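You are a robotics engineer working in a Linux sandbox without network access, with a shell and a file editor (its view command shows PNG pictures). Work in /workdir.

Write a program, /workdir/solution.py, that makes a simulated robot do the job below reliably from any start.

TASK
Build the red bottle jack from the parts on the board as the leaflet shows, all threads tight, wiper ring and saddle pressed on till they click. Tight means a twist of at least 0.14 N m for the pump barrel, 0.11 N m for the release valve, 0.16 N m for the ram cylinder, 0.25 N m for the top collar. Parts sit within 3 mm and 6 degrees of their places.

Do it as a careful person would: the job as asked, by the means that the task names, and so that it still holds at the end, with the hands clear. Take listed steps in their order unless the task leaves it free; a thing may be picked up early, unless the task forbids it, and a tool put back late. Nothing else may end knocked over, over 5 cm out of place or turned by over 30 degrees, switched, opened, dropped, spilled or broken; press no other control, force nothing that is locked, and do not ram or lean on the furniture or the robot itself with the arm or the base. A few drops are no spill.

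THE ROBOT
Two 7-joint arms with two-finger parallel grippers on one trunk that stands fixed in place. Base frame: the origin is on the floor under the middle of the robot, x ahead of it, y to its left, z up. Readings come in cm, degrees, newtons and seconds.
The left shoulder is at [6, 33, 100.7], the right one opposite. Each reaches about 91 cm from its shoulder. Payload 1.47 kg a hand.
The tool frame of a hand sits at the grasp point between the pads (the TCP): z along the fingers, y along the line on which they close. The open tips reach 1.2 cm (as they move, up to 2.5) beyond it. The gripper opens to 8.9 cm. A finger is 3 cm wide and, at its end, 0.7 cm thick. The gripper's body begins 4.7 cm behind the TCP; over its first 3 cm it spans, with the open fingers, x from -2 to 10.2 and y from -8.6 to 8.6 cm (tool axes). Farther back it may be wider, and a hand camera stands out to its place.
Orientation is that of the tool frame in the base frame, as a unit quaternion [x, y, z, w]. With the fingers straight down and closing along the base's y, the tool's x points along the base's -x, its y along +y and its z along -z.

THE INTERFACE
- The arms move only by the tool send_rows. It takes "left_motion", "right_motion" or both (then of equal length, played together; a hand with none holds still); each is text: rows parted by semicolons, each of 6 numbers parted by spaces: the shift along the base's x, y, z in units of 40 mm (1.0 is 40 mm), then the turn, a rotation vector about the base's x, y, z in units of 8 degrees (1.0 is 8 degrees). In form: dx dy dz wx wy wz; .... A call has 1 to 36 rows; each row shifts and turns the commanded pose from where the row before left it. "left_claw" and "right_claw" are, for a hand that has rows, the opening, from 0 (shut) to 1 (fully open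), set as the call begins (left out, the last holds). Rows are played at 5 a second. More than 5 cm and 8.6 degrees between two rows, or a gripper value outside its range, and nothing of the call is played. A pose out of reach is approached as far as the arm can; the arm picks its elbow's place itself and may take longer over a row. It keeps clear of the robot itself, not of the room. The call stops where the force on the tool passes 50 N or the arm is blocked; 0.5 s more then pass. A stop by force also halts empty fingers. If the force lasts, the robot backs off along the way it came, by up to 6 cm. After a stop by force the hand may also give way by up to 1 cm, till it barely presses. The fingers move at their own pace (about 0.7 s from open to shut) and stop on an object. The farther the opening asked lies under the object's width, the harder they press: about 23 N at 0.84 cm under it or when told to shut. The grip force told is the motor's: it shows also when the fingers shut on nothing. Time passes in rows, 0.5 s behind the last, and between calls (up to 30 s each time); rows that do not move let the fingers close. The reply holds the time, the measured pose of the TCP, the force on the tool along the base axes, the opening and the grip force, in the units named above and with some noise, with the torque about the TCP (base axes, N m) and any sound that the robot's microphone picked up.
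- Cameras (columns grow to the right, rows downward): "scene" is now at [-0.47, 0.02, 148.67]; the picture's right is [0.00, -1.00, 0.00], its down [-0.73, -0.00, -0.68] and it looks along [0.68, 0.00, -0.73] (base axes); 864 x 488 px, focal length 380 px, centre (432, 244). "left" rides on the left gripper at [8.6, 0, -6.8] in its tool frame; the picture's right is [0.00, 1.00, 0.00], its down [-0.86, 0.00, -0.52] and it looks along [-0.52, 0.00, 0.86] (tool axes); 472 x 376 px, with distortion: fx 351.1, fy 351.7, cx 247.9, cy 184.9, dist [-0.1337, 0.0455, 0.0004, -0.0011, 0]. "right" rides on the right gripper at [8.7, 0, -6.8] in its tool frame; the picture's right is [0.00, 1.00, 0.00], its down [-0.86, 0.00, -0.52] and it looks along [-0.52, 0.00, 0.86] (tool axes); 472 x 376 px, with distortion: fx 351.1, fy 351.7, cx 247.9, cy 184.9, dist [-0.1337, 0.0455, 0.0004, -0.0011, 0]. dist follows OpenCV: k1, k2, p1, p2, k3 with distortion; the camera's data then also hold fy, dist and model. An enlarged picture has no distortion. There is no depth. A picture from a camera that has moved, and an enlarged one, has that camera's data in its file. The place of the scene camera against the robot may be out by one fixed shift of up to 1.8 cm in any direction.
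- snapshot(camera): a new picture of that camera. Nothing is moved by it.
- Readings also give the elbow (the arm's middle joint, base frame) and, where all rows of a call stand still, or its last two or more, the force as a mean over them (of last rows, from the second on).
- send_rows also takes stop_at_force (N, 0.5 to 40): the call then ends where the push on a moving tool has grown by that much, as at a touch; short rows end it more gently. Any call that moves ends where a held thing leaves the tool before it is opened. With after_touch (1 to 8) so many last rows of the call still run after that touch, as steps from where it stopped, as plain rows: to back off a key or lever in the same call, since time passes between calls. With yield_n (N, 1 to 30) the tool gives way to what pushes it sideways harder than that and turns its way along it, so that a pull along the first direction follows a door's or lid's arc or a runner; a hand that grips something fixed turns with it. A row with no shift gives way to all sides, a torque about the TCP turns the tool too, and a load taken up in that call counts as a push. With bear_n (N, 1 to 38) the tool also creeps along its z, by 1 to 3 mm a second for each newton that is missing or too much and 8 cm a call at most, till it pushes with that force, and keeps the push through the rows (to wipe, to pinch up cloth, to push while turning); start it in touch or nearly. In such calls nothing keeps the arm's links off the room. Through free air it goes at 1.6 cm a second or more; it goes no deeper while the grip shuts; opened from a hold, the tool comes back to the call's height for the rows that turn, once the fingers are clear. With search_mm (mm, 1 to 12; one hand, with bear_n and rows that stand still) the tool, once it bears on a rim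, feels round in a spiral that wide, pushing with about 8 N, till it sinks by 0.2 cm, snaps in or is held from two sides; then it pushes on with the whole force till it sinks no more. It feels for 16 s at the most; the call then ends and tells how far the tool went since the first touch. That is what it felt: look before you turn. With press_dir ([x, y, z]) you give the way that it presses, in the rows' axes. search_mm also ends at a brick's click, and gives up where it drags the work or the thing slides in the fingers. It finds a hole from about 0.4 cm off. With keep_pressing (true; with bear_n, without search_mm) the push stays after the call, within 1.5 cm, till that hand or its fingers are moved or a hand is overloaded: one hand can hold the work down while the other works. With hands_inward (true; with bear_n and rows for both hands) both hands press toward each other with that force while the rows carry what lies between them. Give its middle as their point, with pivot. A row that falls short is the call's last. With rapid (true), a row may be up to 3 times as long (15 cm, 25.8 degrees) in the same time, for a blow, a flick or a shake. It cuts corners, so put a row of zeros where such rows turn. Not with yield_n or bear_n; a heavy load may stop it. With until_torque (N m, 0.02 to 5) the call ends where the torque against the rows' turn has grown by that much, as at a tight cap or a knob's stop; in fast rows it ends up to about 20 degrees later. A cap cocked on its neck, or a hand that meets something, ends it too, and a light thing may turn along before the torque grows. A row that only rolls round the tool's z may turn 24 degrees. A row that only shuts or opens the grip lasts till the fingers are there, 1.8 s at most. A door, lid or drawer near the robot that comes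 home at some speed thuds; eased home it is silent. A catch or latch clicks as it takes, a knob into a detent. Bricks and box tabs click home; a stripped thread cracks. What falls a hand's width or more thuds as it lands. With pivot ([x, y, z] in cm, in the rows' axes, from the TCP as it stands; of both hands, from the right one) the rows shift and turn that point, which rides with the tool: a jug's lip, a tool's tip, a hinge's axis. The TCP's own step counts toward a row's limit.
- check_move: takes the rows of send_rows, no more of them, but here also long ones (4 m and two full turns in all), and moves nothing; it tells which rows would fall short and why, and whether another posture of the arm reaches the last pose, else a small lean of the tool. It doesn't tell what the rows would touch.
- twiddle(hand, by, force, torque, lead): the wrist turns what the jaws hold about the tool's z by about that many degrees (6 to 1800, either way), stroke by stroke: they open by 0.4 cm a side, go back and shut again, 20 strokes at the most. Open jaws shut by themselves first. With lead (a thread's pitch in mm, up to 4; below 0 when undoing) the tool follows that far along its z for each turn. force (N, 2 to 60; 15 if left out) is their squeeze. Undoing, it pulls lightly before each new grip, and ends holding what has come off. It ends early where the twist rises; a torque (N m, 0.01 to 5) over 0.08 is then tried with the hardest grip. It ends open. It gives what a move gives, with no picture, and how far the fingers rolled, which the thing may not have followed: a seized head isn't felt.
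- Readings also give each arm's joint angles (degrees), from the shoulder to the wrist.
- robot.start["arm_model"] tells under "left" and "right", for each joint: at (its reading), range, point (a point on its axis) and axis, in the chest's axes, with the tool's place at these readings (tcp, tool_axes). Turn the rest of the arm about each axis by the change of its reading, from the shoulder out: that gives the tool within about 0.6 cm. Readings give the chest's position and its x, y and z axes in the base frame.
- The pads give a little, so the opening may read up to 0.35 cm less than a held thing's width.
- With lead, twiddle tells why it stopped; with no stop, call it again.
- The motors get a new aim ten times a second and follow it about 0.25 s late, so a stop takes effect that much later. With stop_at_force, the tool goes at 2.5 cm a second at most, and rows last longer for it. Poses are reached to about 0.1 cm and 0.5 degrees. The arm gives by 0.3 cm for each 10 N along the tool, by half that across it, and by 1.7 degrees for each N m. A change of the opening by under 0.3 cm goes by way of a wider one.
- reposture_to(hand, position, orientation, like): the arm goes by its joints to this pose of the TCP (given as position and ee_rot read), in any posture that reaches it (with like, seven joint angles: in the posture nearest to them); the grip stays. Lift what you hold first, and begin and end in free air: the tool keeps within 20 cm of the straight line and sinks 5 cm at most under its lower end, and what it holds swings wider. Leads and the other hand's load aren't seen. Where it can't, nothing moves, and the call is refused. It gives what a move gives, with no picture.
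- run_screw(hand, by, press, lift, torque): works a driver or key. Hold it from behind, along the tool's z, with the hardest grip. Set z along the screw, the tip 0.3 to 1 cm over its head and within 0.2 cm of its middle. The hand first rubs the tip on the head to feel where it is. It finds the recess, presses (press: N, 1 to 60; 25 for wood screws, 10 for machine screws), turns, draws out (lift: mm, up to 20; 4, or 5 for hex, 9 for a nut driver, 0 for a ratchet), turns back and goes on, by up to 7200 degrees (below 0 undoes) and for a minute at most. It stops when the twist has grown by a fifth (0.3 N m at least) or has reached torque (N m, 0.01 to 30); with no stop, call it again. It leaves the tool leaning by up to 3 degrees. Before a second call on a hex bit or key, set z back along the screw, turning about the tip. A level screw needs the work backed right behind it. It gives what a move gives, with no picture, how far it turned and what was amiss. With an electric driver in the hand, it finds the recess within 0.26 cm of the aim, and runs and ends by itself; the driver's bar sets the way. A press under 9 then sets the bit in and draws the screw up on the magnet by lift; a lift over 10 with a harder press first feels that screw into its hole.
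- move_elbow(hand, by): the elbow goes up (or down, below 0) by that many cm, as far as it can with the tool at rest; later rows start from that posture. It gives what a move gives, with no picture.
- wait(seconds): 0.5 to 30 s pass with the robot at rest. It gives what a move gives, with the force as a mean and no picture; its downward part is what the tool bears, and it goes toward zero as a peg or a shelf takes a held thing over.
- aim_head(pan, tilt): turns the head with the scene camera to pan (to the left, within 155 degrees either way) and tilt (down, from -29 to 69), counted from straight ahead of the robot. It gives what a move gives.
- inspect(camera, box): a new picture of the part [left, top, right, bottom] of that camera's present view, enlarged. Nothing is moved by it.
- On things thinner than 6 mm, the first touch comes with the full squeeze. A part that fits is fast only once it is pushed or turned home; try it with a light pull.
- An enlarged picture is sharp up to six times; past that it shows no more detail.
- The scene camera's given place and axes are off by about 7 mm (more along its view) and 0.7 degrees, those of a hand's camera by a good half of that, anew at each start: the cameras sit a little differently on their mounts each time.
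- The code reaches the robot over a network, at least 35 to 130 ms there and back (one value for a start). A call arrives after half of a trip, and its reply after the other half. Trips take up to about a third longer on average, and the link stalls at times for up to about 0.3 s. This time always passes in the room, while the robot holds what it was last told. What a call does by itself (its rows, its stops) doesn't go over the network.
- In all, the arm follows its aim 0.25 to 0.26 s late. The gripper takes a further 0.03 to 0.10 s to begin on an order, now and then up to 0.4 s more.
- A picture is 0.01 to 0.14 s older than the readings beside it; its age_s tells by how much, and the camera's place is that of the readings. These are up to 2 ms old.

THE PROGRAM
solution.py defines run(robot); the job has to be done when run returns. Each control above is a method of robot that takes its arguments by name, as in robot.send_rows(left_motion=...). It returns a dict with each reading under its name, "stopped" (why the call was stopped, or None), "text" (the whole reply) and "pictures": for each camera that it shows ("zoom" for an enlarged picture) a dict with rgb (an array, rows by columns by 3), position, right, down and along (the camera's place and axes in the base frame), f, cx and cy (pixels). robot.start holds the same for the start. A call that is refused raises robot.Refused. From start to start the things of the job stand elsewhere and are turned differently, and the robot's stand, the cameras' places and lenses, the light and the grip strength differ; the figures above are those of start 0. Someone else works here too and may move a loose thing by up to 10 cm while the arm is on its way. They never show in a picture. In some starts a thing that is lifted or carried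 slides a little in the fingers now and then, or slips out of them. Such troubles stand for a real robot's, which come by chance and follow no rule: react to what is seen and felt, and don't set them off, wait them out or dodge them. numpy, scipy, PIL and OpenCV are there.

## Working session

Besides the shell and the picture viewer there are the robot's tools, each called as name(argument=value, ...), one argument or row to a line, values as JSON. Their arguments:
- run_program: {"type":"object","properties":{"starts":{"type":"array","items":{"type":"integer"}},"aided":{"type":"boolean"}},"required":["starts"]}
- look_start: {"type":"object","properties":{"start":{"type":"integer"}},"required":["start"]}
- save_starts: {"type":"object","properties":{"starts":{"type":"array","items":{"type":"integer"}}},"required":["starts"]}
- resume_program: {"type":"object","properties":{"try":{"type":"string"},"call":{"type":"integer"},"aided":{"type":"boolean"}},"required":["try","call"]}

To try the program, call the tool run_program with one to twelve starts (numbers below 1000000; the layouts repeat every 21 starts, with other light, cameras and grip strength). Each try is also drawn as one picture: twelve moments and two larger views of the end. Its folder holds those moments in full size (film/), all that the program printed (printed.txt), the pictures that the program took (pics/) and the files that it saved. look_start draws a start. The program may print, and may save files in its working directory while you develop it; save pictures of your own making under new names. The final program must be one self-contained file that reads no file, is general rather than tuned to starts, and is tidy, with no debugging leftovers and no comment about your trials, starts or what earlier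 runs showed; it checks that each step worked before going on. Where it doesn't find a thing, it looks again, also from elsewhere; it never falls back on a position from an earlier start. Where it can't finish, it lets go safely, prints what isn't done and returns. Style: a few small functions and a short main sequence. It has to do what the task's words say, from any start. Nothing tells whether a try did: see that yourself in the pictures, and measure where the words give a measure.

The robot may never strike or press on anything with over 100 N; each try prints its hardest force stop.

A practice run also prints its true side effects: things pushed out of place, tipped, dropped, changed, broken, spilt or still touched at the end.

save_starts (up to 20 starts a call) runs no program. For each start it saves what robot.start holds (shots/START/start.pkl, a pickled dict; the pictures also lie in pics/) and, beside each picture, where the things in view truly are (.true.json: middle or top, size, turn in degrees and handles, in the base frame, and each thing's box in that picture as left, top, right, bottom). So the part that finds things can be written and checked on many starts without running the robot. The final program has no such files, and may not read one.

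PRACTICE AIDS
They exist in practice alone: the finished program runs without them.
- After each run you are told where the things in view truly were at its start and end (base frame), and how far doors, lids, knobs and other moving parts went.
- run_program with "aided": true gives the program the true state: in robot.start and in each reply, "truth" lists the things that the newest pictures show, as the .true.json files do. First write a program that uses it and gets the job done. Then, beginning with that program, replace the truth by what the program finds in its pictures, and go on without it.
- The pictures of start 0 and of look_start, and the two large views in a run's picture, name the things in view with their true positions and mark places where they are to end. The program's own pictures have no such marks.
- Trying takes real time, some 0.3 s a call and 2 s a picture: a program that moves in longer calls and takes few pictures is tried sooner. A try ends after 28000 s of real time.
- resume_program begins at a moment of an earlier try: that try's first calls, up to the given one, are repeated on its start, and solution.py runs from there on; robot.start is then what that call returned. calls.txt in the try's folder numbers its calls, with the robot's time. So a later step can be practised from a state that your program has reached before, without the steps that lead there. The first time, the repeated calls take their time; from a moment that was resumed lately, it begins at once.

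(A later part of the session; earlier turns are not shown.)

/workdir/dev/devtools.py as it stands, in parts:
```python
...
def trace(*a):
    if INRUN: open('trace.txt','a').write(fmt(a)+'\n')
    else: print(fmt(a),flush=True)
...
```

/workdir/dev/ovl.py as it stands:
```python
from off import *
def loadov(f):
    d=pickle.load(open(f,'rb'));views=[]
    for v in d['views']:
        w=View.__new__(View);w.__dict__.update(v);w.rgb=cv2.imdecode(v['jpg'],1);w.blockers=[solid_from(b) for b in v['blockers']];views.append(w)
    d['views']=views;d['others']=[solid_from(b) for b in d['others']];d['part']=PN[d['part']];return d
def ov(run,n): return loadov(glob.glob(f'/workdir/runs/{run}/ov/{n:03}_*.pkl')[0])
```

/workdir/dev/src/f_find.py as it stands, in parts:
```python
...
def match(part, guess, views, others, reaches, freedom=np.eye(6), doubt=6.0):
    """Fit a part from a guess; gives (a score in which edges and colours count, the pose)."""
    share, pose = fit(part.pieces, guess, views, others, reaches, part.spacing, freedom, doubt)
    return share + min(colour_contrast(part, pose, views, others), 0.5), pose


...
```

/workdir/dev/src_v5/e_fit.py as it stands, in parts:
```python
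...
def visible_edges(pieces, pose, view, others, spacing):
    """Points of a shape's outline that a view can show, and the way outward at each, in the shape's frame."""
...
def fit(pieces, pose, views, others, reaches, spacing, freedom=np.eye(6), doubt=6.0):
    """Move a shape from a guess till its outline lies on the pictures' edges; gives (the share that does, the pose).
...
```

View /tmp/m.png

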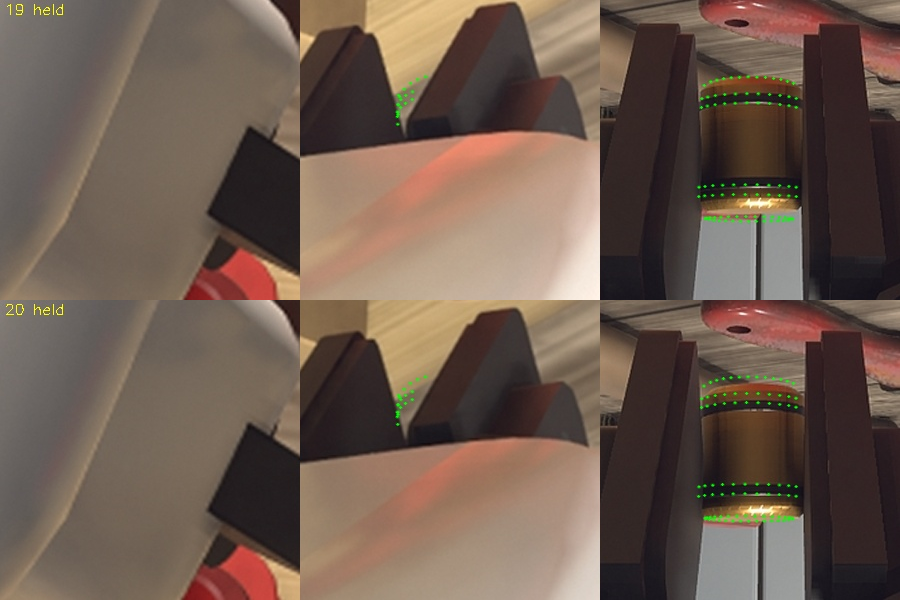

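```bash
cd /workdir; grep -H ' held ' runs/0{27,28,29,30,31,32,33}_*/trace.txt | grep -v '\[0. 0. 0.\]' | sed 's/runs.//;s/.trace.txt//' | cut -c1-150; grep -c ' held ' runs/0{27,28,29,30,31,32,33}_*/trace.txt | awk -F: '{s+=$2} END {print s}'; cat dev/devtools.py | grep -n "def note" -A28
```

```text
028_start35: searched [-0.03 -5.22 4.03] [-0.5 -0. 0.4] ['the right tool went since the first touch: [-0.03, -0.02, -3.28]', 'stopped in row 10 (right
028_start35: searched [-0.05 5.25 1.2 ] [1.5 1.1 0.2] ['the right tool went since the first touch: [-0.08, -0.02, 0.0]', 'stopped in row 10 (right han
028_start35: #42 held slr 0.63 [-0.01 -0.01 0.2 ] -0.0 tilt 0.23 ERR [ 0.01 -0.05 0.15] 0
028_start44: searched [ 0.05 -5.35 4.1 ] [-1.1 -0.2 -0.2] ['the left tool went since the first touch: [0.16, -0.06, 0.0]', 'stopped in row 10 (left ha
028_start50: #19 held slr 0.61 [-0.02 0. -0.58] -0.0 tilt 0.32 ERR [-0.05 -0.03 -0.08] 0
028_start52: #21 held slr 0.62 [-0.22 0.08 0.1 ] -0.0 tilt 0.23 ERR [-0.17 0. 0.06] 0
028_start52: searched [0. 5.2 1.34] [0. 1.7 1.7] ['the left tool went since the first touch: [-0.06, 0.03, 0.0]', 'stopped in row 10 (left hand): it s
028_start52: SOUND 1055 ['the left tool went since the first touch: [0.08, 0.0, -0.1]', 'heard: snap', 'stopped in row 10 (left hand): it sank and bea
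028_start52: searched [ 0.1 -0.04 14.76] [ 1.5 -0.3 0.3] ['the left tool went since the first touch: [0.08, 0.0, -0.1]', 'heard: snap', 'stopped in ro
028_start53: searched [0.03 5.13 1.29] [-0.3 0.1 0.5] ['the left tool went since the first touch: [0.08, 0.02, -0.01]', 'stopped in row 10 (left hand)
028_start58: searched [-0.12 5.1 1.25] [-0.2 -0.2 -0.9] ['the right tool went since the first touch: [-0.11, -0.06, -0.63]', 'stopped in row 10 (right
028_start58: #66 held slr 0.66 [ 0. -0.15 0.14] -0.0 tilt 89.67 ERR [-0.02 -0.04 0.12] 90
030_start45: #22 held slr 0.61 [-0.11 0.04 0.19] -0.0 tilt 0.0 ERR [-0.14 0.06 0.1 ] 0
030_start45: searched [-0.27 -5.07 3.36] [ 0.8 1.8 -0.3] ['the right tool went since the first touch: [-0.23, 0.13, -0.05]', 'stopped in row 10 (right
030_start45: searched [ 0.03 -0.01 2.48] [ 2.4 0.5 -3.2] ['the right tool went since the first touch: [-0.06, -0.01, -0.66]', 'stopped in row 10 (righ
030_start45: #38 held slr 0.4 [-0.17 0.85 -0.04] 12.12 tilt 11.13 ERR [ 0.15 -0.52 -0.49] 0
030_start47: searched [ 0.06 -5.24 2.63] [-0.3 0.3 0.4] ['the right tool went since the first touch: [-0.09, -0.06, -0.73]', 'stopped in row 10 (right
030_start47:TROUBLE the left arm did not get there (stopped in row 5 (left hand): the held thing left the tool; the commanded pose is now the measured
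030_start47: #51 held slr 0.31 [-0.49 0.56 -0.93] 0.0 tilt 0.88 ERR [-0.14 0.14 -1.14] 0
030_start47: searched [-0.02 0.01 2.62] [ 1.4 -1. -1.2] ['the left tool went since the first touch: [-0.02, 0.11, -0.03]', 'stopped in row 10 (left ha
030_start47: searched [0.03 0.11 2.25] [ 1. -0.2 1.5] ['the left tool went since the first touch: [0.0, 0.04, -0.84]', 'stopped in row 10 (left hand):
030_start47:TROUBLE the right arm did not get there (stopped in row 7 (right hand): the held thing left the tool; the commanded pose is now the measur
030_start48: searched [-0.08 -5.27 3.22] [-0.3 0.8 -0.4] ['the right tool went since the first touch: [-0.07, -0.07, -0.03]', 'stopped in row 10 (righ
030_start48: #67 held slr 0.61 [ 0.02 0.29 -0.64] -0.0 tilt 0.15 ERR [0.03 0.07 0.01] 3
030_start55: searched [ 0.1 -5.23 3.25] [2.1 0. 0.5] ['the left tool went since the first touch: [0.1, 0.1, -0.16]', 'stopped in row 10 (left hand): i
030_start55: searched [ 0.01 -5.27 4.16] [ 0.2 -0.2 0.1] ['the right tool went since the first touch: [-0.15, -0.16, 0.01]', 'stopped in row 10 (right
030_start55: searched [-0.06 0.05 2.55] [ 0.4 -0.6 -1.3] ['the left tool went since the first touch: [0.07, -0.05, -0.65]', 'stopped in row 10 (left h
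030_start55: searched [0.06 0.07 2.32] [0.1 0.3 1.8] ['the left tool went since the first touch: [0.03, 0.06, -0.79]', 'stopped in row 10 (left hand):
030_start59: searched [-0.03 -5.2 3.28] [-0.2 -0. 1.4] ['the right tool went since the first touch: [-0.06, -0.06, -0.02]', 'stopped in row 10 (right 
030_start59: #28 held slr 0.66 [ 0.01 0.02 -0.41] 0.0 tilt 0.26 ERR [-0.04 -0. -0.12] 0
030_start59: #40 held slr 0.69 [-0.02 0.03 -0.64] -0.0 tilt 0.08 ERR [-0.03 -0.04 -0.07] 0
030_start60: searched [-0.04 -5.16 2.69] [0.35 1.06 1. ] ['the left tool went since the first touch: [-0.05, 0.11, -0.7]', 'stopped in row 10 (left ha
030_start60: searched [-0.02 -5.24 3.27] [ 0.92 0.07 -1.6 ] ['the left tool went since the first touch: [-0.03, -0.08, -0.01]', 'stopped in row 10 (le
030_start60: SOUND 1075 ['the left tool went since the first touch: [0.03, 0.05, -1.34]', 'heard: snap', 'stopped in row 10 (left hand): it sank and b
030_start60: searched [ 0.08 -0.01 14.72] [0.35 0.35 0.2 ] ['the left tool went since the first touch: [0.03, 0.05, -1.34]', 'heard: snap', 'stopped i
030_start60:TROUBLE the left arm did not get there (stopped in row 6 (left hand): the held thing left the tool; the commanded pose is now the measured
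031_start213: searched [-0.08 -5.27 3.27] [ 0.9 -0.2 0.2] ['the right tool went since the first touch: [-0.17, -0.04, -0.03]', 'stopped in row 10 (rig
031_start213: #36 held slr 0.61 [ 0.13 -0.01 -0.16] 0.0 tilt 0.37
031_start213: SOUND 1088 ['the right tool went since the first touch: [0.06, 0.03, -0.08]', 'heard: snap', 'stopped in row 10 (right hand): it sank an
031_start213: searched [ 0.05 0.03 14.73] [0. 1. 1.5] ['the right tool went since the first touch: [0.06, 0.03, -0.08]', 'heard: snap', 'stopped in ro
031_start214: searched [-0.09 -5.25 3.3 ] [0.8 0.3 0.5] ['the right tool went since the first touch: [-0.14, -0.04, -0.03]', 'stopped in row 10 (right
031_start217: #19 held slr 0.68 [-0.06 0. -0.45] -0.0 tilt 0.47
031_start217: searched [ 0.11 -5.25 3.16] [-0.4 0.2 0.8] ['the left tool went since the first touch: [0.2, -0.03, -0.04]', 'stopped in row 10 (left ha
031_start217: searched [-0.07 5.14 1.3 ] [ 0.1 -1. 0.7] ['the left tool went since the first touch: [-0.05, -0.02, -0.03]', 'stopped in row 10 (left h
031_start217: searched [-0.01 0.09 2.47] [-1.7 -1.6 0.7] ['the left tool went since the first touch: [-0.05, -0.04, -0.09]', 'stopped in row 10 (left 
031_start217: SOUND 993 ['the left tool went since the first touch: [0.03, 0.01, -0.08]', 'heard: snap', 'stopped in row 10 (left hand): it sank and b
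031_start217: searched [ 0.03 0.02 14.75] [-0.8 -0.2 0.9] ['the left tool went since the first touch: [0.03, 0.01, -0.08]', 'heard: snap', 'stopped in
031_start217: #55 held slr 0.65 [ 0.11 0.05 -0.55] 0.0 tilt 0.25
031_start219: searched [-0.11 -5.17 2.54] [-1.5 0.7 -0.2] ['the right tool went since the first touch: [-0.07, -0.04, -0.71]', 'stopped in row 10 (rig
031_start219: searched [-0.01 -5.24 3.17] [-1. -0.5 0. ] ['the left tool went since the first touch: [-0.09, 0.01, -0.01]', 'stopped in row 10 (left h
031_start219: searched [-0.01 -5.18 4.12] [ 0. -0.8 1.7] ['the right tool went since the first touch: [-0.11, -0.12, -0.01]', 'stopped in row 10 (righ
031_start219: #58 held slr 0.56 [ 0. 0.01 -0.21] 1.7 tilt 178.06
031_start219: #94 held slr 0.59 [-0.01 -0.06 -0.36] 0.0 tilt 179.43
031_start222: #21 held slr 0.58 [ 0.12 -0.01 -0.21] -0.0 tilt 0.06
031_start222: SOUND 1220 ['the left tool went since the first touch: [0.02, -0.09, -1.33]', 'heard: snap', 'stopped in row 10 (left hand): it sank and
031_start222: searched [ 0.12 -0.11 14.77] [-0.6 -0.6 0.9] ['the left tool went since the first touch: [0.02, -0.09, -1.33]', 'heard: snap', 'stopped 
031_start229: searched [-0.03 -5.17 3.27] [0.3 0.3 0.2] ['the left tool went since the first touch: [-0.07, 0.02, -0.04]', 'stopped in row 10 (left ha
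031_start229: #44 held slr 0.73 [0.03 0.51 0.03] 7.43 tilt 7.56
032_start210: searched [-0.01 -5.25 4.14] [0.6 0. 0.9] ['the left tool went since the first touch: [0.06, 0.0, -3.17]', 'stopped in row 10 (left hand)
032_start210: #29 held slr 0.68 [-0. 0.02 -0.91] 0.0 tilt 0.14 ERR [ 0.01 0.1 -0.03] 1
032_start210: #36 held slr 0.49 [-0.08 -0.09 -0.21] 0.0 tilt 0.34 ERR [-0.07 -0.08 -0.12] 3
032_start210: #48 held slr 0.58 [-0. -0. 0.41] 0.0 tilt 0.86 ERR [0.06 0.04 0.53] 3
032_start210: #67 held slr 0.55 [ 0.31 -0.27 -0.3 ] -0.0 tilt 1.53 ERR [ 0.25 -0.23 -0.22] 3
032_start210: #74 held slr 0.49 [0.03 0.02 0.4 ] 0.0 tilt 0.7 ERR [0.06 0.03 0.53] 3
032_start211: #21 held slr 0.59 [ 0.01 -0.03 0.24] 0.0 tilt 0.11 ERR [-0.02 0.01 0.03] 0
032_start211: #93 held slr 0.62 [-0.2 -0.21 0.4 ] -0.0 tilt 0.07 ERR [-0.05 -0.06 -0.03] 0
032_start211: #130 held slr 0.6 [-0.06 0.14 0.18] 0.0 tilt 0.48 ERR [-0.05 -0.01 0.02] 0
032_start225: searched [ 0.01 -5.29 3.24] [ 0.5 -0.8 0.9] ['the right tool went since the first touch: [-0.07, -0.08, -0.05]', 'stopped in row 10 (rig
032_start225: #27 held slr 0.51 [-0. 0.11 -0.25] 0.0 tilt 0.5 ERR [ 0.03 0.07 -0.08] 1
032_start225: #31 held slr 0.66 [ 0. 0.18 -0.14] 0.0 tilt 0.26 ERR [ 0.02 0.04 -0.04] 0
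032_start225: searched [0.01 0.1 2.46] [-0.5 1.9 -1.9] ['the left tool went since the first touch: [-0.06, 0.03, -0.01]', 'stopped in row 10 (left han
032_start225: #47 held slr 0.58 [ 0. 0.05 -0.66] -7.54 tilt 7.25 ERR [ 0.04 0.05 -0.05] 7
032_start225: SOUND 1012 ['the left tool went since the first touch: [-0.04, 0.04, -0.08]', 'heard: snap', 'stopped in row 10 (left hand): it sank and
032_start225: searched [-0.11 0.09 14.79] [0.2 0.3 1.2] ['the left tool went since the first touch: [-0.04, 0.04, -0.08]', 'heard: snap', 'stopped in 
032_start226: searched [-0.05 0.06 2.26] [-0.9 0.4 1.5] ['the right tool went since the first touch: [-0.05, 0.05, -0.78]', 'stopped in row 10 (right 
032_start234: searched [ 0.12 -5.16 3.22] [ 2.6 -0.7 -0.7] ['the right tool went since the first touch: [0.07, 0.06, -0.05]', 'stopped in row 10 (righ
032_start234: #33 held slr 0.41 [0.35 0. 0.02] -0.0 tilt 0.3 ERR [-0. 0.02 -0.02] 179
032_start234: #42 held slr 0.66 [-1.45 5.83 2.39] 42.85 tilt 42.74 ERR [ 0. -0.08 0.07] 43
032_start234: #43 held slr 0.64 [ 0.32 -1.32 -0.19] -8.77 tilt 10.0 ERR [-0.01 -0.08 0.1 ] 10
032_start234: SOUND 1278 ['the right tool went since the first touch: [0.0, 0.05, -0.08]', 'heard: snap', 'stopped in row 10 (right hand): it sank and
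032_start234: searched [ 0.03 -0.01 14.77] [0.3 0.3 0.3] ['the right tool went since the first touch: [0.0, 0.05, -0.08]', 'heard: snap', 'stopped in 
033_start211: #18 held slr 0.63 [-0.29 0.08 0.05] -0.0 tilt 0.41
033_start211: searched [-0.08 -5.2 3.38] [-0.4 0.7 -0.3] ['the right tool went since the first touch: [-0.07, -0.03, -0.04]', 'stopped in row 10 (righ
033_start228: searched [ 0.13 -5.15 3.23] [-0.21 0.5 0.9 ] ['the left tool went since the first touch: [0.02, 0.11, -0.01]', 'stopped in row 10 (left 
033_start228: SOUND 947 ['the left tool went since the first touch: [-0.01, 0.07, -1.32]', 'heard: snap', 'stopped in row 10 (left hand): it sank and 
033_start228: searched [ 0.05 0.05 14.71] [ 1.91 -0.35 0.6 ] ['the left tool went since the first touch: [-0.01, 0.07, -1.32]', 'heard: snap', 'stoppe
033_start228: #62 held slr 0.61 [-0.01 -0.35 -0.12] 0.0 tilt 0.16
033_start231: searched [-0.08 -5.26 3.43] [ 2.2 2.5 -0.8] ['the right tool went since the first touch: [-0.15, -0.11, -0.02]', 'stopped in row 10 (rig
033_start231: searched [0.08 0.01 2.31] [-1.1 0.4 0.1] ['the left tool went since the first touch: [0.01, 0.07, -0.86]', 'stopped in row 10 (left hand
033_start231: #61 held slr 0.61 [ 0.02 -0.01 0.32] 0.0 tilt 0.04
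033_start231: pushed [ 0.02 -0.03 12.82] [ 0. -1.8 -1.3] ['the right tool went since the first touch: [0.01, -0.07, -0.27]', 'stopped in row 10 (right
033_start231: SOUND 1192 ['the left tool went since the first touch: [-0.05, 0.08, -1.35]', 'heard: snap', 'stopped in row 10 (left hand): it sank and
033_start231: searched [ 0.03 0.05 14.72] [ 0.4 0.6 -0.3] ['the left tool went since the first touch: [-0.05, 0.08, -1.35]', 'heard: snap', 'stopped i
033_start233: #19 held slr 0.5 [-0.64 0.38 0.06] 0.0 tilt 0.17
033_start236: searched [-0.01 -5.29 3.21] [1.2 0.4 0.4] ['the right tool went since the first touch: [-0.1, -0.04, -0.06]', 'stopped in row 10 (right 
033_start236: #64 held slr 0.64 [ 0.04 -0.02 0.22] -0.0 tilt 0.46
033_start237: #43 held slr 0.62 [ 0.06 -0. 0.32] 0.0 tilt 0.18
033_start239:TROUBLE the left arm did not get there (stopped in row 3 (left hand): the held thing left the tool; the commanded pose is now the measure
033_start239: searched [ 0.06 -5.23 3.26] [ 0.2 -1. 0.7] ['the right tool went since the first touch: [0.12, 0.09, -0.01]', 'stopped in row 10 (right 
033_start239: searched [-0.07 -5.3 4.11] [0.1 1.1 0.5] ['the right tool went since the first touch: [-0.11, -0.18, 0.0]', 'stopped in row 10 (right ha
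033_start239: #63 held slr 0.63 [0. 0.24 0.07] 0.0 tilt 0.16
033_start239: searched [0.06 0.02 2.56] [-0.4 1.1 -0.8] ['the left tool went since the first touch: [0.03, 0.04, -0.65]', 'stopped in row 10 (left han
033_start239: #75 held slr 0.75 [-0.04 0.08 -0.47] 0.0 tilt 0.32
033_start239: #79 held slr 0.63 [ 0.03 0.02 -1.93] 0.0 tilt 0.17
033_start239: #83 held slr 0.58 [-0.03 0.12 -0.43] 0.0 tilt 0.16
033_start239: SOUND 1453 ['the right tool went since the first touch: [0.03, 0.01, -0.07]', 'heard: snap', 'stopped in row 10 (right hand): it sank an
033_start239: searched [ 0.07 0.01 14.69] [0.5 0.3 0.8] ['the right tool went since the first touch: [0.03, 0.01, -0.07]', 'heard: snap', 'stopped in 
033_start239: SOUND 1493 ['the right tool went since the first touch: [0.03, -0.02, -0.07]', 'heard: snap', 'stopped in row 9 (right hand): it sank an
033_start239: searched [ 0.01 0.01 15.02] [-0.2 -0.3 -0.6] ['the right tool went since the first touch: [0.03, -0.02, -0.07]', 'heard: snap', 'stopped
033_start241: searched [ 0.01 -5.12 2.67] [-1.1 0.3 0.8] ['the right tool went since the first touch: [0.07, 0.09, 0.01]', 'stopped in row 10 (right h
033_start242: searched [ 0.03 -0.01 2.31] [0.2 0.4 0.9] ['the left tool went since the first touch: [0.02, 0.05, -0.79]', 'stopped in row 10 (left han
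033_start242: #42 held slr 0.62 [ 0. -0. 0.21] -0.0 tilt 0.35
033_start244: #48 held slr 0.74 [-0.05 -0.01 0.19] -12.08 tilt 101.57
033_start244: #51 held slr 0.74 [ 0.18 -0.11 -0.05] 0.0 tilt 0.37
033_start244: pushed [ 0.05 -0.22 13.88] [ 0.3 0. -2.1] ['the right tool went since the first touch: [0.01, -0.26, -0.62]', 'stopped in row 10 (right 
033_start244: #60 held slr 0.59 [-0. -0.18 0.21] -13.56 tilt 12.81
033_start245: #22 held slr 0.58 [ 0.11 -0.06 0.2 ] 0.0 tilt 0.26
033_start245: #42 held slr 0.59 [-0.06 -0.02 0.26] -0.0 tilt 0.1
033_start245: SOUND 1058 ['the right tool went since the first touch: [-0.04, -0.01, -1.0]', 'heard: snap', 'stopped in row 10 (right hand): it sank a
033_start245: searched [ 0.03 -0.01 15.11] [-0.2 0.3 1.6] ['the right tool went since the first touch: [-0.04, -0.01, -1.0]', 'heard: snap', 'stopped 
514
46:def note(tag,part,pose,views,*more):
47-    DEV['n']+=1;t=truth_of(part)
48-    trace(f"  #{DEV['n']} {tag}",''.join(v.camera[0] for v in views),*more,'tilt',angle_between(pose[:3,2],UP),*(['ERR',part.middle(pose)-t[0],t[1]] if t else []))
49-    if INRUN and views:
50-        os.makedirs('ov',exist_ok=True);site=DEV['site'];out=overlay(views,part.pieces,pose,site.solids(part))
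51-        im=np.hstack((out+[0*out[0]]*3)[:max(3,min(len(out),6))]);cv2.putText(im,f"{DEV['n']} {tag}",(4,14),0,.5,(255,255,0),1)
52-        cv2.imwrite(f"ov/{DEV['n']:03}_{tag}.jpg",im[...,::-1])
53-        light=[]
54-        for v in views:
55-            d={k:x for k,x in v.__dict__.items() if k not in('tones','colours','unblocked','rgb','blockers')}
56-            d['jpg']=cv2.imencode('.jpg',v.rgb,[cv2.IMWRITE_JPEG_QUALITY,95])[1];d['blockers']=[b.__dict__ for b in v.blockers];light.append(d)
57-        pickle.dump(dict(part=part.name,pose=pose,views=light,others=[b.__dict__ for b in site.solids(part)],truth=t,arms=[(a.pose,a.opening,a.held if a.part else None) for a in site.arms],old=site.poses.get(part)),open(f"ov/{DEV['n']:03}_{tag}.pkl",'wb'))
58-import resource
59-def usage(): r=resource.getrusage(resource.RUSAGE_SELF);return f'cpu {r.ru_utime+r.ru_stime:.0f}s rss {r.ru_maxrss//1024}MB'
60-def start_number(): return int(os.getcwd().split('_start')[1])
61-KEEP=('from_robot','mounts','board_colours','clutter')
62-def save_state(site,k):
63-    d={a:getattr(site,a) for a in KEEP};d['clutter']=d['clutter'].astype('f2');d['leaflet']=[b.__dict__ for b in site.leaflet];d['poses']=[site.poses.get(p) for p in PARTS]
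64-    if k and os.path.exists('state0.pkl'): d['clutter']=os.path.abspath('state0.pkl')
65-    pickle.dump(d,open(f'state{k}.pkl','wb'));trace('STATE',k,'call',DEV['calls'],'t',DEV['t'],usage())
66-def solid_from(d):
67-    b=Solid.__new__(Solid);b.__dict__.update(d);return b
68-def load_state(site,f):
69-    d=pickle.load(open(f,'rb'))
70-    if isinstance(d['clutter'],str): d['clutter']=pickle.load(open(d['clutter'],'rb'))['clutter']
71-    for a in KEEP: setattr(site,a,d[a])
72-    site.clutter=site.clutter.astype('f4');site.leaflet=[solid_from(b) for b in d['leaflet']]
73-    for p,q in zip(PARTS,d['poses']): site.poses[p]=q
74-    site.fitted=PARTS[:int(re.findall(r'\d+',f)[-1])] if 'runs' in f else []grep: runs/029_*/trace.txt: No such file or directory
grep: runs/029_*/trace.txt: No such file or directory
```

```bash
cd /workdir/dev; cat off.py | head -30; cat > t.py <<'EOF'
from ovl import *
import re,sys
rows=[]
for f in sorted(glob.glob('/workdir/runs/03[0-3]_*/trace.txt')+glob.glob('/workdir/runs/028_*/trace.txt')):
    run=f.split('/')[-2]
    for line in open(f):
        m=re.match(r' #(\d+) held \w* ([\d.]+) (\[.*?\])(.*)',line)
        if m and m[3]!='[0. 0. 0.]':
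            try: d=ov(run,int(m[1]))
            except Exception as e: continue
            part=d['part'];tool,opening,held=[a for a in d['arms'] if a[2] is not None][0]
            before=tool@held;views=d['views'];others=d['others']
            freedom = np.array([np.r_[tool[:3, 0], 0, 0, 0], np.r_[tool[:3, 2], 0, 0, 0], np.r_[0, 0, 0, tool[:3, 1]]])
            s0,p0=fit(part.pieces,before,views,others,(0.4,0.3,0.2,0.1,0.1),part.spacing,freedom[:2])
            s1,p1=fit(part.pieces,before,views,others,(0.1,0.1),part.spacing,freedom[:2])
            s2,p2=fit(part.pieces,d['pose'],views,others,(0.1,0.1),part.spacing,freedom[:2])
            n=[len(visible_edges(part.pieces,before,v,others,part.spacing)[0]) for v in views]
            print(run[:3],run[9:],m[1],part.name[:12],m[3],'| sh %.2f'%s2,'near %.2f'%s1,(p1-before)[:3,3].round(2),'wide %.2f'%s0,(p0-before)[:3,3].round(2),n,re.findall('ERR.*',m[4]))
EOF
OMP_NUM_THREADS=1 python3 t.py | sed 's/  */ /g'
```

```text
import sys,os,glob
for f in sorted(glob.glob('/workdir/dev/src/*.py')): exec(compile(open(f).read(),f,'exec'))
BASES={0:(57,4),5:(57,4),1:(62,-1),17:(62,-1),2:(62,9),7:(62,9),3:(67,-11),4:(67,-11),16:(67,-11),6:(67,-1),8:(62,-6),9:(67,4),12:(67,4),19:(67,4),10:(62,4),13:(62,4),15:(62,4),11:(57,-1),14:(62,-11),20:(67,9),18:(48.08,53.74)}
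def true_board(s): return shift(*BASES[s%21],87.4)@turn(z=45*(s%21==18))
def load(s,true=True):
    B,log,TR=pickle.load(open(f'/workdir/dev/data/s{s}.pkl','rb'))
    views=[View(c,p) for c,p in log]
    for v in views:v.pose=inverse(B)@v.given
    f=f'/workdir/dev/data/m{s}.pkl'
    if not os.path.exists(f): pickle.dump(calibrate(views),open(f,'wb'))
    M=pickle.load(open(f,'rb'));T=true_board(s)
    for v in views:v.pose=inverse(T if true else B)@v.given@M[v.camera]
    C=np.eye(4);C[:3]=np.transpose([[0,1,0],[-.8561,0,-.5168],LENS_AXIS,LENS])
    for v in views:
        if v.camera!='scene': v.blockers=[q.at(inverse(T if true else B)@v.given@inverse(C)) for q in hand_solids(8.89)[:8]]
    P=carry(np.eye(4) if true else inverse(B)@T,np.transpose(grid(np.arange(-12,6,1.5),np.arange(-27,28,1.5),[0.])))
    for cam in M:
        c=np.median(np.vstack([np.log(sample(v.rgb,v.pixels(P[v.shows(P)])).astype('f4')+12) for v in views if v.camera==cam]),0)
        for v in views:
            if v.camera==cam:v.board_colour=c
    truth={n:(carry(inverse(T),[t['centre']])[0],t.get('tilt'),t.get('yaw')) for n,t in TR.items() if 'centre' in t}
    return views,truth,inverse(B)@T
def save(name,rgb): cv2.imwrite(name,np.ascontiguousarray(np.clip(rgb,0,255).astype('u1')[...,::-1]))
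def draw(views,items,half,n=7,size=230,others=(),c=None):
    c=carry(items[0][1],[np.mean([p.pose[:3,3] for p in items[0][0]],0)])[0] if c is None else c;out=[]
    for v in views:
        q=v.pixels(c);k=half*v.focal[0]/length(v.eye-c)
        if v.shows(c[None])[0] or len(views)<=n:
            M=np.array([[2*k/size,0,q[0]-k],[0,2*k/size,q[1]-k]]);im=cv2.warpAffine(v.rgb,M,(size,size),flags=cv2.INTER_CUBIC|cv2.WARP_INVERSE_MAP)
            for (pieces,pose),col in zip(items,itertools.cycle([(0,255,0),(255,0,255),(0,255,255)])):
028 35 42 ram [-0.01 -0.01 0.2 ] | sh 0.64 near 0.62 [-0.01 -0. 0.19] wide 0.64 [-0.01 -0. 0.21] [92, 68, 101] ['ERR [ 0.01 -0.05 0.15] 0']
028 50 19 pump barrel [-0.02 0. -0.58] | sh 0.61 near 0.47 [-0.13 0.05 -0.04] wide 0.61 [-0.02 0.01 -0.58] [1, 19, 55] ['ERR [-0.05 -0.03 -0.08] 0']
028 52 21 pump barrel [-0.22 0.08 0.1 ] | sh 0.63 near 0.61 [-0.14 0.05 0.04] wide 0.63 [-0.22 0.08 0.1 ] [32, 44, 51] ['ERR [-0.17 0. 0.06] 0']
028 58 66 saddle [ 0. -0.15 0.14] | sh 0.67 near 0.65 [-0. -0.13 0.11] wide 0.67 [-0. -0.15 0.13] [58, 79, 136] ['ERR [-0.02 -0.04 0.12] 90']
030 45 22 pump barrel [-0.11 0.04 0.19] | sh 0.61 near 0.61 [-0.11 0.04 0.18] wide 0.62 [-0.12 0.04 0.19] [13, 25, 50] ['ERR [-0.14 0.06 0.1 ] 0']
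030 45 38 ram cylinder [-0.17 0.85 -0.04] | sh 0.30 near 0.23 [-0.03 0.13 -0. ] wide 0.26 [-0.05 0.24 -0. ] [0, 6, 6] ['ERR [ 0.15 -0.52 -0.49] 0']
030 47 51 release valv [-0.49 0.56 -0.93] | sh 0.34 near 0.22 [-0.02 0.02 -0.06] wide 0.33 [-0.04 0.05 -0.41] [39, 8, 10] ['ERR [-0.14 0.14 -1.14] 0']
030 48 67 top collar [ 0.02 0.29 -0.64] | sh 0.62 near 0.32 [0.01 0.1 0.01] wide 0.62 [ 0.02 0.29 -0.62] [94, 162, 210] ['ERR [0.03 0.07 0.01] 3']
030 59 28 release valv [ 0.01 0.02 -0.41] | sh 0.66 near 0.50 [ 0. 0.05 -0.15] wide 0.66 [ 0. 0.02 -0.41] [16, 25, 28] ['ERR [-0.04 -0. -0.12] 0']
030 59 40 oil tank [-0.02 0.03 -0.64] | sh 0.71 near 0.44 [-0.02 0.05 -0.07] wide 0.71 [-0.02 0.03 -0.64] [103, 102, 111] ['ERR [-0.03 -0.04 -0.07] 0']
031 213 36 ram cylinder [ 0.13 -0.01 -0.16] | sh 0.60 near 0.61 [ 0.12 -0.01 -0.1 ] wide 0.60 [ 0.12 -0.01 -0.18] [5, 63, 26] []
031 217 19 pump barrel [-0.06 0. -0.45] | sh 0.69 near 0.48 [-0.03 0. -0.22] wide 0.69 [-0.06 0. -0.45] [56, 50, 40] []
031 217 55 saddle [ 0.11 0.05 -0.55] | sh 0.66 near 0.48 [ 0.01 0.01 -0.04] wide 0.49 [-0.03 -0.01 -0.16] [97, 11, 120] []
031 219 58 top collar [ 0. 0.01 -0.21] | sh 0.64 near 0.48 [-0. -0.03 -0.12] wide 0.58 [-0.01 -0.11 -0.17] [81, 93, 113] []
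031 219 94 top collar [-0.01 -0.06 -0.36] | sh 0.61 near 0.48 [-0. -0. -0.17] wide 0.62 [-0.01 -0.06 -0.36] [71, 129, 111] []
031 222 21 pump barrel [ 0.12 -0.01 -0.21] | sh 0.59 near 0.54 [ 0.08 -0.01 -0.06] wide 0.59 [ 0.12 -0.01 -0.22] [0, 32, 62] []
031 229 44 oil tank [0.03 0.51 0.03] | sh 0.80 near 0.39 [-0. -0.05 -0. ] wide 0.42 [-0.03 -0.43 0.04] [108, 26, 108] []
032 210 29 release valv [-0. 0.02 -0.91] | sh 0.70 near 0.41 [0. 0. 0.09] wide 0.47 [0. 0.01 0.28] [42, 16, 16] ['ERR [ 0.01 0.1 -0.03] 1']
032 210 36 release valv [-0.08 -0.09 -0.21] | sh 0.51 near 0.47 [-0.04 -0.04 -0.08] wide 0.50 [0.15 0.16 0.35] [7, 23, 19] ['ERR [-0.07 -0.08 -0.12] 3']
032 210 48 release valv [-0. -0. 0.41] | sh 0.58 near 0.53 [-0.03 -0.03 -0.12] wide 0.53 [-0.03 -0.03 -0.1 ] [16, 46, 29] ['ERR [0.06 0.04 0.53] 3']
032 210 67 release valv [ 0.31 -0.27 -0.3 ] | sh 0.57 near 0.53 [ 0.11 -0.09 -0.12] wide 0.54 [ 0.11 -0.1 -0.12] [2, 35, 48] ['ERR [ 0.25 -0.23 -0.22] 3']
032 210 74 release valv [0.03 0.02 0.4 ] | sh 0.51 near 0.40 [ 0.03 0.04 -0.14] wide 0.51 [0.04 0.03 0.4 ] [12, 13, 21] ['ERR [0.06 0.03 0.53] 3']
032 211 21 pump barrel [ 0.01 -0.03 0.24] | sh 0.61 near 0.51 [ 0.01 -0.01 0.15] wide 0.61 [ 0.02 -0.05 0.23] [7, 42, 54] ['ERR [-0.02 0.01 0.03] 0']
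032 211 93 pump barrel [-0.2 -0.21 0.4 ] | sh 0.63 near 0.43 [-0.04 -0.04 0.08] wide 0.63 [-0.2 -0.21 0.4 ] [45, 30, 50] ['ERR [-0.05 -0.06 -0.03] 0']
032 211 130 pump barrel [-0.06 0.14 0.18] | sh 0.61 near 0.61 [-0.05 0.12 0.13] wide 0.61 [-0.06 0.14 0.17] [36, 64, 57] ['ERR [-0.05 -0.01 0.02] 0']
032 225 27 release valv [-0. 0.11 -0.25] | sh 0.53 near 0.49 [ 0. 0.09 -0.19] wide 0.52 [ 0. 0.11 -0.26] [27, 16, 25] ['ERR [ 0.03 0.07 -0.08] 1']
032 225 31 ram cylinder [ 0. 0.18 -0.14] | sh 0.68 near 0.66 [ 0. 0.16 -0.11] wide 0.68 [ 0. 0.17 -0.15] [38, 46, 64] ['ERR [ 0.02 0.04 -0.04] 0']
032 225 47 top collar [ 0. 0.05 -0.66] | sh 0.66 near 0.37 [0. 0.06 0.02] wide 0.51 [ 0. 0.17 -0.54] [115, 180, 209] ['ERR [ 0.04 0.05 -0.05] 7']
032 234 33 ram cylinder [0.35 0. 0.02] | sh 0.42 near 0.34 [0.28 0. 0.05] wide 0.42 [0.35 0. 0.03] [45, 24, 51] ['ERR [-0. 0.02 -0.02] 179']
032 234 42 ram cylinder [-1.45 5.83 2.39] | sh 0.72 near 0.23 [-0. 0.02 0.06] wide 0.25 [-0.13 0.51 0.24] [73, 79, 86] ['ERR [ 0. -0.08 0.07] 43']
032 234 43 ram cylinder [ 0.32 -1.32 -0.19] | sh 0.71 near 0.36 [ 0.01 -0.05 -0.1 ] wide 0.44 [ 0.08 -0.34 -0.22] [55, 61, 67] ['ERR [-0.01 -0.08 0.1 ] 10']
033 211 18 pump barrel [-0.29 0.08 0.05] | sh 0.64 near 0.61 [-0.26 0.08 0.03] wide 0.64 [-0.29 0.08 0.05] [4, 25, 48] []
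033 228 62 saddle [-0.01 -0.35 -0.12] | sh 0.63 near 0.55 [-0. -0. -0.03] wide 0.59 [-0.01 -0.5 -0.13] [60, 118, 98] []
033 231 61 ram [ 0.02 -0.01 0.32] | sh 0.60 near 0.57 [ 0.03 -0.02 0.11] wide 0.60 [ 0.02 -0.01 0.29] [88, 102, 66] []
033 233 19 check valve [-0.64 0.38 0.06] | sh 0.51 near 0.44 [-0.09 0.05 -0.01] wide 0.46 [-0.16 0.1 -0.05] [0, 0, 54] []
033 236 64 ram [ 0.04 -0.02 0.22] | sh 0.63 near 0.62 [ 0.04 -0.02 0.16] wide 0.63 [ 0.04 -0.03 0.26] [88, 103, 66] []
033 237 43 ram [ 0.06 -0. 0.32] | sh 0.63 near 0.62 [ 0.05 -0. 0.25] wide 0.63 [ 0.06 -0. 0.31] [63, 68, 108] []
033 239 63 release valv [0. 0.24 0.07] | sh 0.65 near 0.65 [0.01 0.22 0.07] wide 0.65 [0.01 0.24 0.08] [16, 25, 27] []
033 239 75 oil tank [-0.04 0.08 -0.47] | sh 0.76 near 0.48 [-0.05 0.09 -0.09] wide 0.76 [-0.05 0.09 -0.47] [40, 95, 84] []
033 239 79 ram [ 0.03 0.02 -1.93] | sh 0.62 near 0.46 [ 0.03 0.02 -0.01] wide 0.48 [ 0.03 0.01 -0.57] [85, 85, 97] []
033 239 83 top collar [-0.03 0.12 -0.43] | sh 0.60 near 0.33 [-0.03 0.12 0.01] wide 0.60 [-0.03 0.13 -0.41] [91, 189, 190] []
033 242 42 ram [ 0. -0. 0.21] | sh 0.62 near 0.61 [-0.01 -0. 0.16] wide 0.63 [ 0. -0. 0.21] [91, 66, 103] []
033 244 48 oil tank [-0.05 -0.01 0.19] | sh 0.79 near 0.33 [ 0.05 -0.03 -0.2 ] wide 0.37 [ 0.15 0.09 -0.54] [36, 49, 105] []
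033 244 51 oil tank [ 0.18 -0.11 -0.05] | sh 0.75 near 0.77 [ 0.16 -0.1 -0.04] wide 0.75 [ 0.18 -0.11 -0.05] [0, 24, 35] []
033 244 60 top collar [-0. -0.18 0.21] | sh 0.66 near 0.47 [-0. 0.07 0.08] wide 0.48 [-0. 0.22 0.08] [99, 177, 180] []
033 245 22 pump plunger [ 0.11 -0.06 0.2 ] | sh 0.59 near 0.56 [ 0.1 -0.06 0.16] wide 0.59 [ 0.11 -0.06 0.19] [33, 30, 34] []
033 245 42 ram [-0.06 -0.02 0.26] | sh 0.59 near 0.57 [-0.08 -0.02 0.1 ] wide 0.59 [-0.07 -0.02 0.22] [96, 65, 98] []
```

```bash
cd /workdir; for s in 211 236 239 244; do echo == $s; grep -n -B7 -A3 TROUBLE runs/033_start$s/trace.txt | cut -c1-170; done
```

```text
== 211
110- entered False [ 0.01 -0.01 2.75] [-0.6 -0.1 0. ]
111- lowered [0.04 0. 2.63] [ 0.5 -0.1 0.1] 
112- #37 seated slr 1.09 [-0.05 -0.05 -0.01] tilt 0.0
113-STATE 6 call 847 t 1186.9 cpu 85s rss 433MB
114- #38 still slr 1.3 tilt 0.0
115-oil tank left pitch -10.0 w 5.4 2.1 True t 1186.9 call 850
116- ROUTE 10000.75 299
117:TROUBLE the left arm finds no way to its goal call 851
118- board check 0.64 [-0.02 -0.05] -0.03
119- #39 still slr 1.29 tilt 0.0
120-oil tank left pitch -10.0 w 5.4 2.2 True t 1198.4 call 862
== 236
65- stroke 180 128.81 True [-0.08 5.36 1.19] 0.67 [ 2.1 -4.2 -0.1] 
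66- tighten [-0.01 -0. 0.01 0.01 0. -0. 0.03 0.02 0.01 0.02 0.01 0. ] [ 0.3 -2.7 -0.7]
67- pull True 0.02 [-1.2 0. -9.2] 2
68- stroke 180 278.71 True [-0.01 5.27 1.13] 0.67 [-0.2 1.4 1.1] 
69- tighten [ 0. 0.02 0.01 0. 0.01 0.01 -0.01 -0.02 0. -0.01 -0.02 -0.01] [ -0.61 -11.8 13.2 ]
70- stroke 180 429.45 False [-0.02 5.5 1.1 ] 0.7 [-3.3 3.8 4.2] 
71- stroke 180 579.45 False [0. 5.46 1.04] 0.65 [-1.2 6.4 5. ] 
72:TROUBLE the hand met something beside the release valve call 599
73- board check 0.64 [-0.04 0.13] 0.02
74- #28 still slr 1.23 tilt 0.0
75-ram cylinder right pitch -10.0 w 3.0 2.07 False t 812.8 call 614
76- #29 take slr 0.21 [ 0.12 -0.11 0. ] tilt 0.0
77:TROUBLE the ram cylinder is no longer where it was call 623
78- board check 0.64 [-0.03 0.12] 0.02
79- #30 still slr 0.21 tilt 0.0
80- #31 examine slr 0.18 tilt 0.0
== 239
35- board check 0.64 [-0.01 0. ] -0.0
36- #20 still slr 1.19 tilt 90.0
37- #21 examine slr 1.19 tilt 90.0
38- #22 around slrrrr 1.24 tilt 90.0
39-pump barrel right pitch 10.0 w 2.06 5.25 True t 372.2 call 268
40- #23 take slr 1.1 [-0.02 -0.08 0. ] tilt 90.0
41- shut 2.06 [-0.3 0.3 0.5] 27.7
42:TROUBLE the right arm did not get there (out of reach) call 287
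43- #24 held slr 0.57 [0. 0. 0.] 0.0 tilt 54.14
44-REPOSTURE [-111.1 37.5 127.4 92.9 167.6 -85.5 -36.6] [-35.5 -37.3 0.8 118. 30.5 95.9 98.4]
45- board check 0.63 [-0.01 0.01] 0.0
46- #25 still slr 0.6 tilt 90.0
47- #26 examine slr 0.59 tilt 90.0
48- #27 around slrrrr 1.15 tilt 90.0
49-pump barrel left pitch -40.0 w 2.06 6.92 True t 477.2 call 337
50- #28 take slr 1.09 [-0.23 0. 0. ] tilt 90.0
51- shut 2.12 [2.7 0.5 3.7] 27.5
52:TROUBLE the left arm did not get there (stopped in row 3 (left hand): the held thing left the tool; the commanded pose is now the measured one) call 359
53- board check 0.64 [-0. 0.] 0.01
54- #29 still slr 0.35 tilt 90.0
55- #30 examine slr 0.37 tilt 90.0
== 244
61- tighten [0.24] [ 0.4 -0.9 -0.7]
62- #27 seated slr 1.17 [0.03 0.04 0.03] tilt 0.0
63-STATE 2 call 463 t 673.1 cpu 86s rss 431MB
64- #28 still slr 1.15 tilt 0.0
65-pump plunger right pitch 10.0 w 1.66 2.28 True t 673.1 call 466
66- #29 take slr 1.0 [ 0.03 -0.05 0. ] tilt 0.0
67- touched [-0.01 0.11 0.35] [ 0.4 -0.5 -0.2]
68:TROUBLE the fingers met something beside the pump plunger call 475
69- board check 0.65 [0.01 0.01] -0.01
70- #30 still slr 1.17 tilt 0.0
71-pump plunger right pitch 10.0 w 1.66 2.35 True t 701.1 call 487
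--
151- #58 take slr 1.17 [ 0.01 -0.01 -0. ] tilt 0.0
152- shut 5.54 [ 0.4 -0.3 0.1] 21.6
153- #59 held slr 0.63 [0. 0. 0.] 0.0 tilt 0.29
154- entered False [ 0.09 -0.01 15.68] [-0.6 0.4 -2.1]
155- entered False [ 0.12 0.14 14.78] [ 1.1 0.2 -0.4]
156- pushed [ 0.05 -0.22 13.88] [ 0.3 0. -2.1] ['the right tool went since the first touch: [0.01, -0.26, -0.62]', 'stopped in row 10 (right hand): it sank and bears agai
157- lowered [ 0.05 -0.22 13.88] [ 0.3 0. -2.1] 
158:TROUBLE the top collar sticks on its way in call 1017
159- #60 held slr 0.59 [-0. -0.18 0.21] -13.56 tilt 12.81
160- #61 held slr 0.69 [0. 0. 0.] 0.0 tilt 89.88
161- put [0.05 0.12 0.05] [ 0.5 0.4 -0.4] 
```

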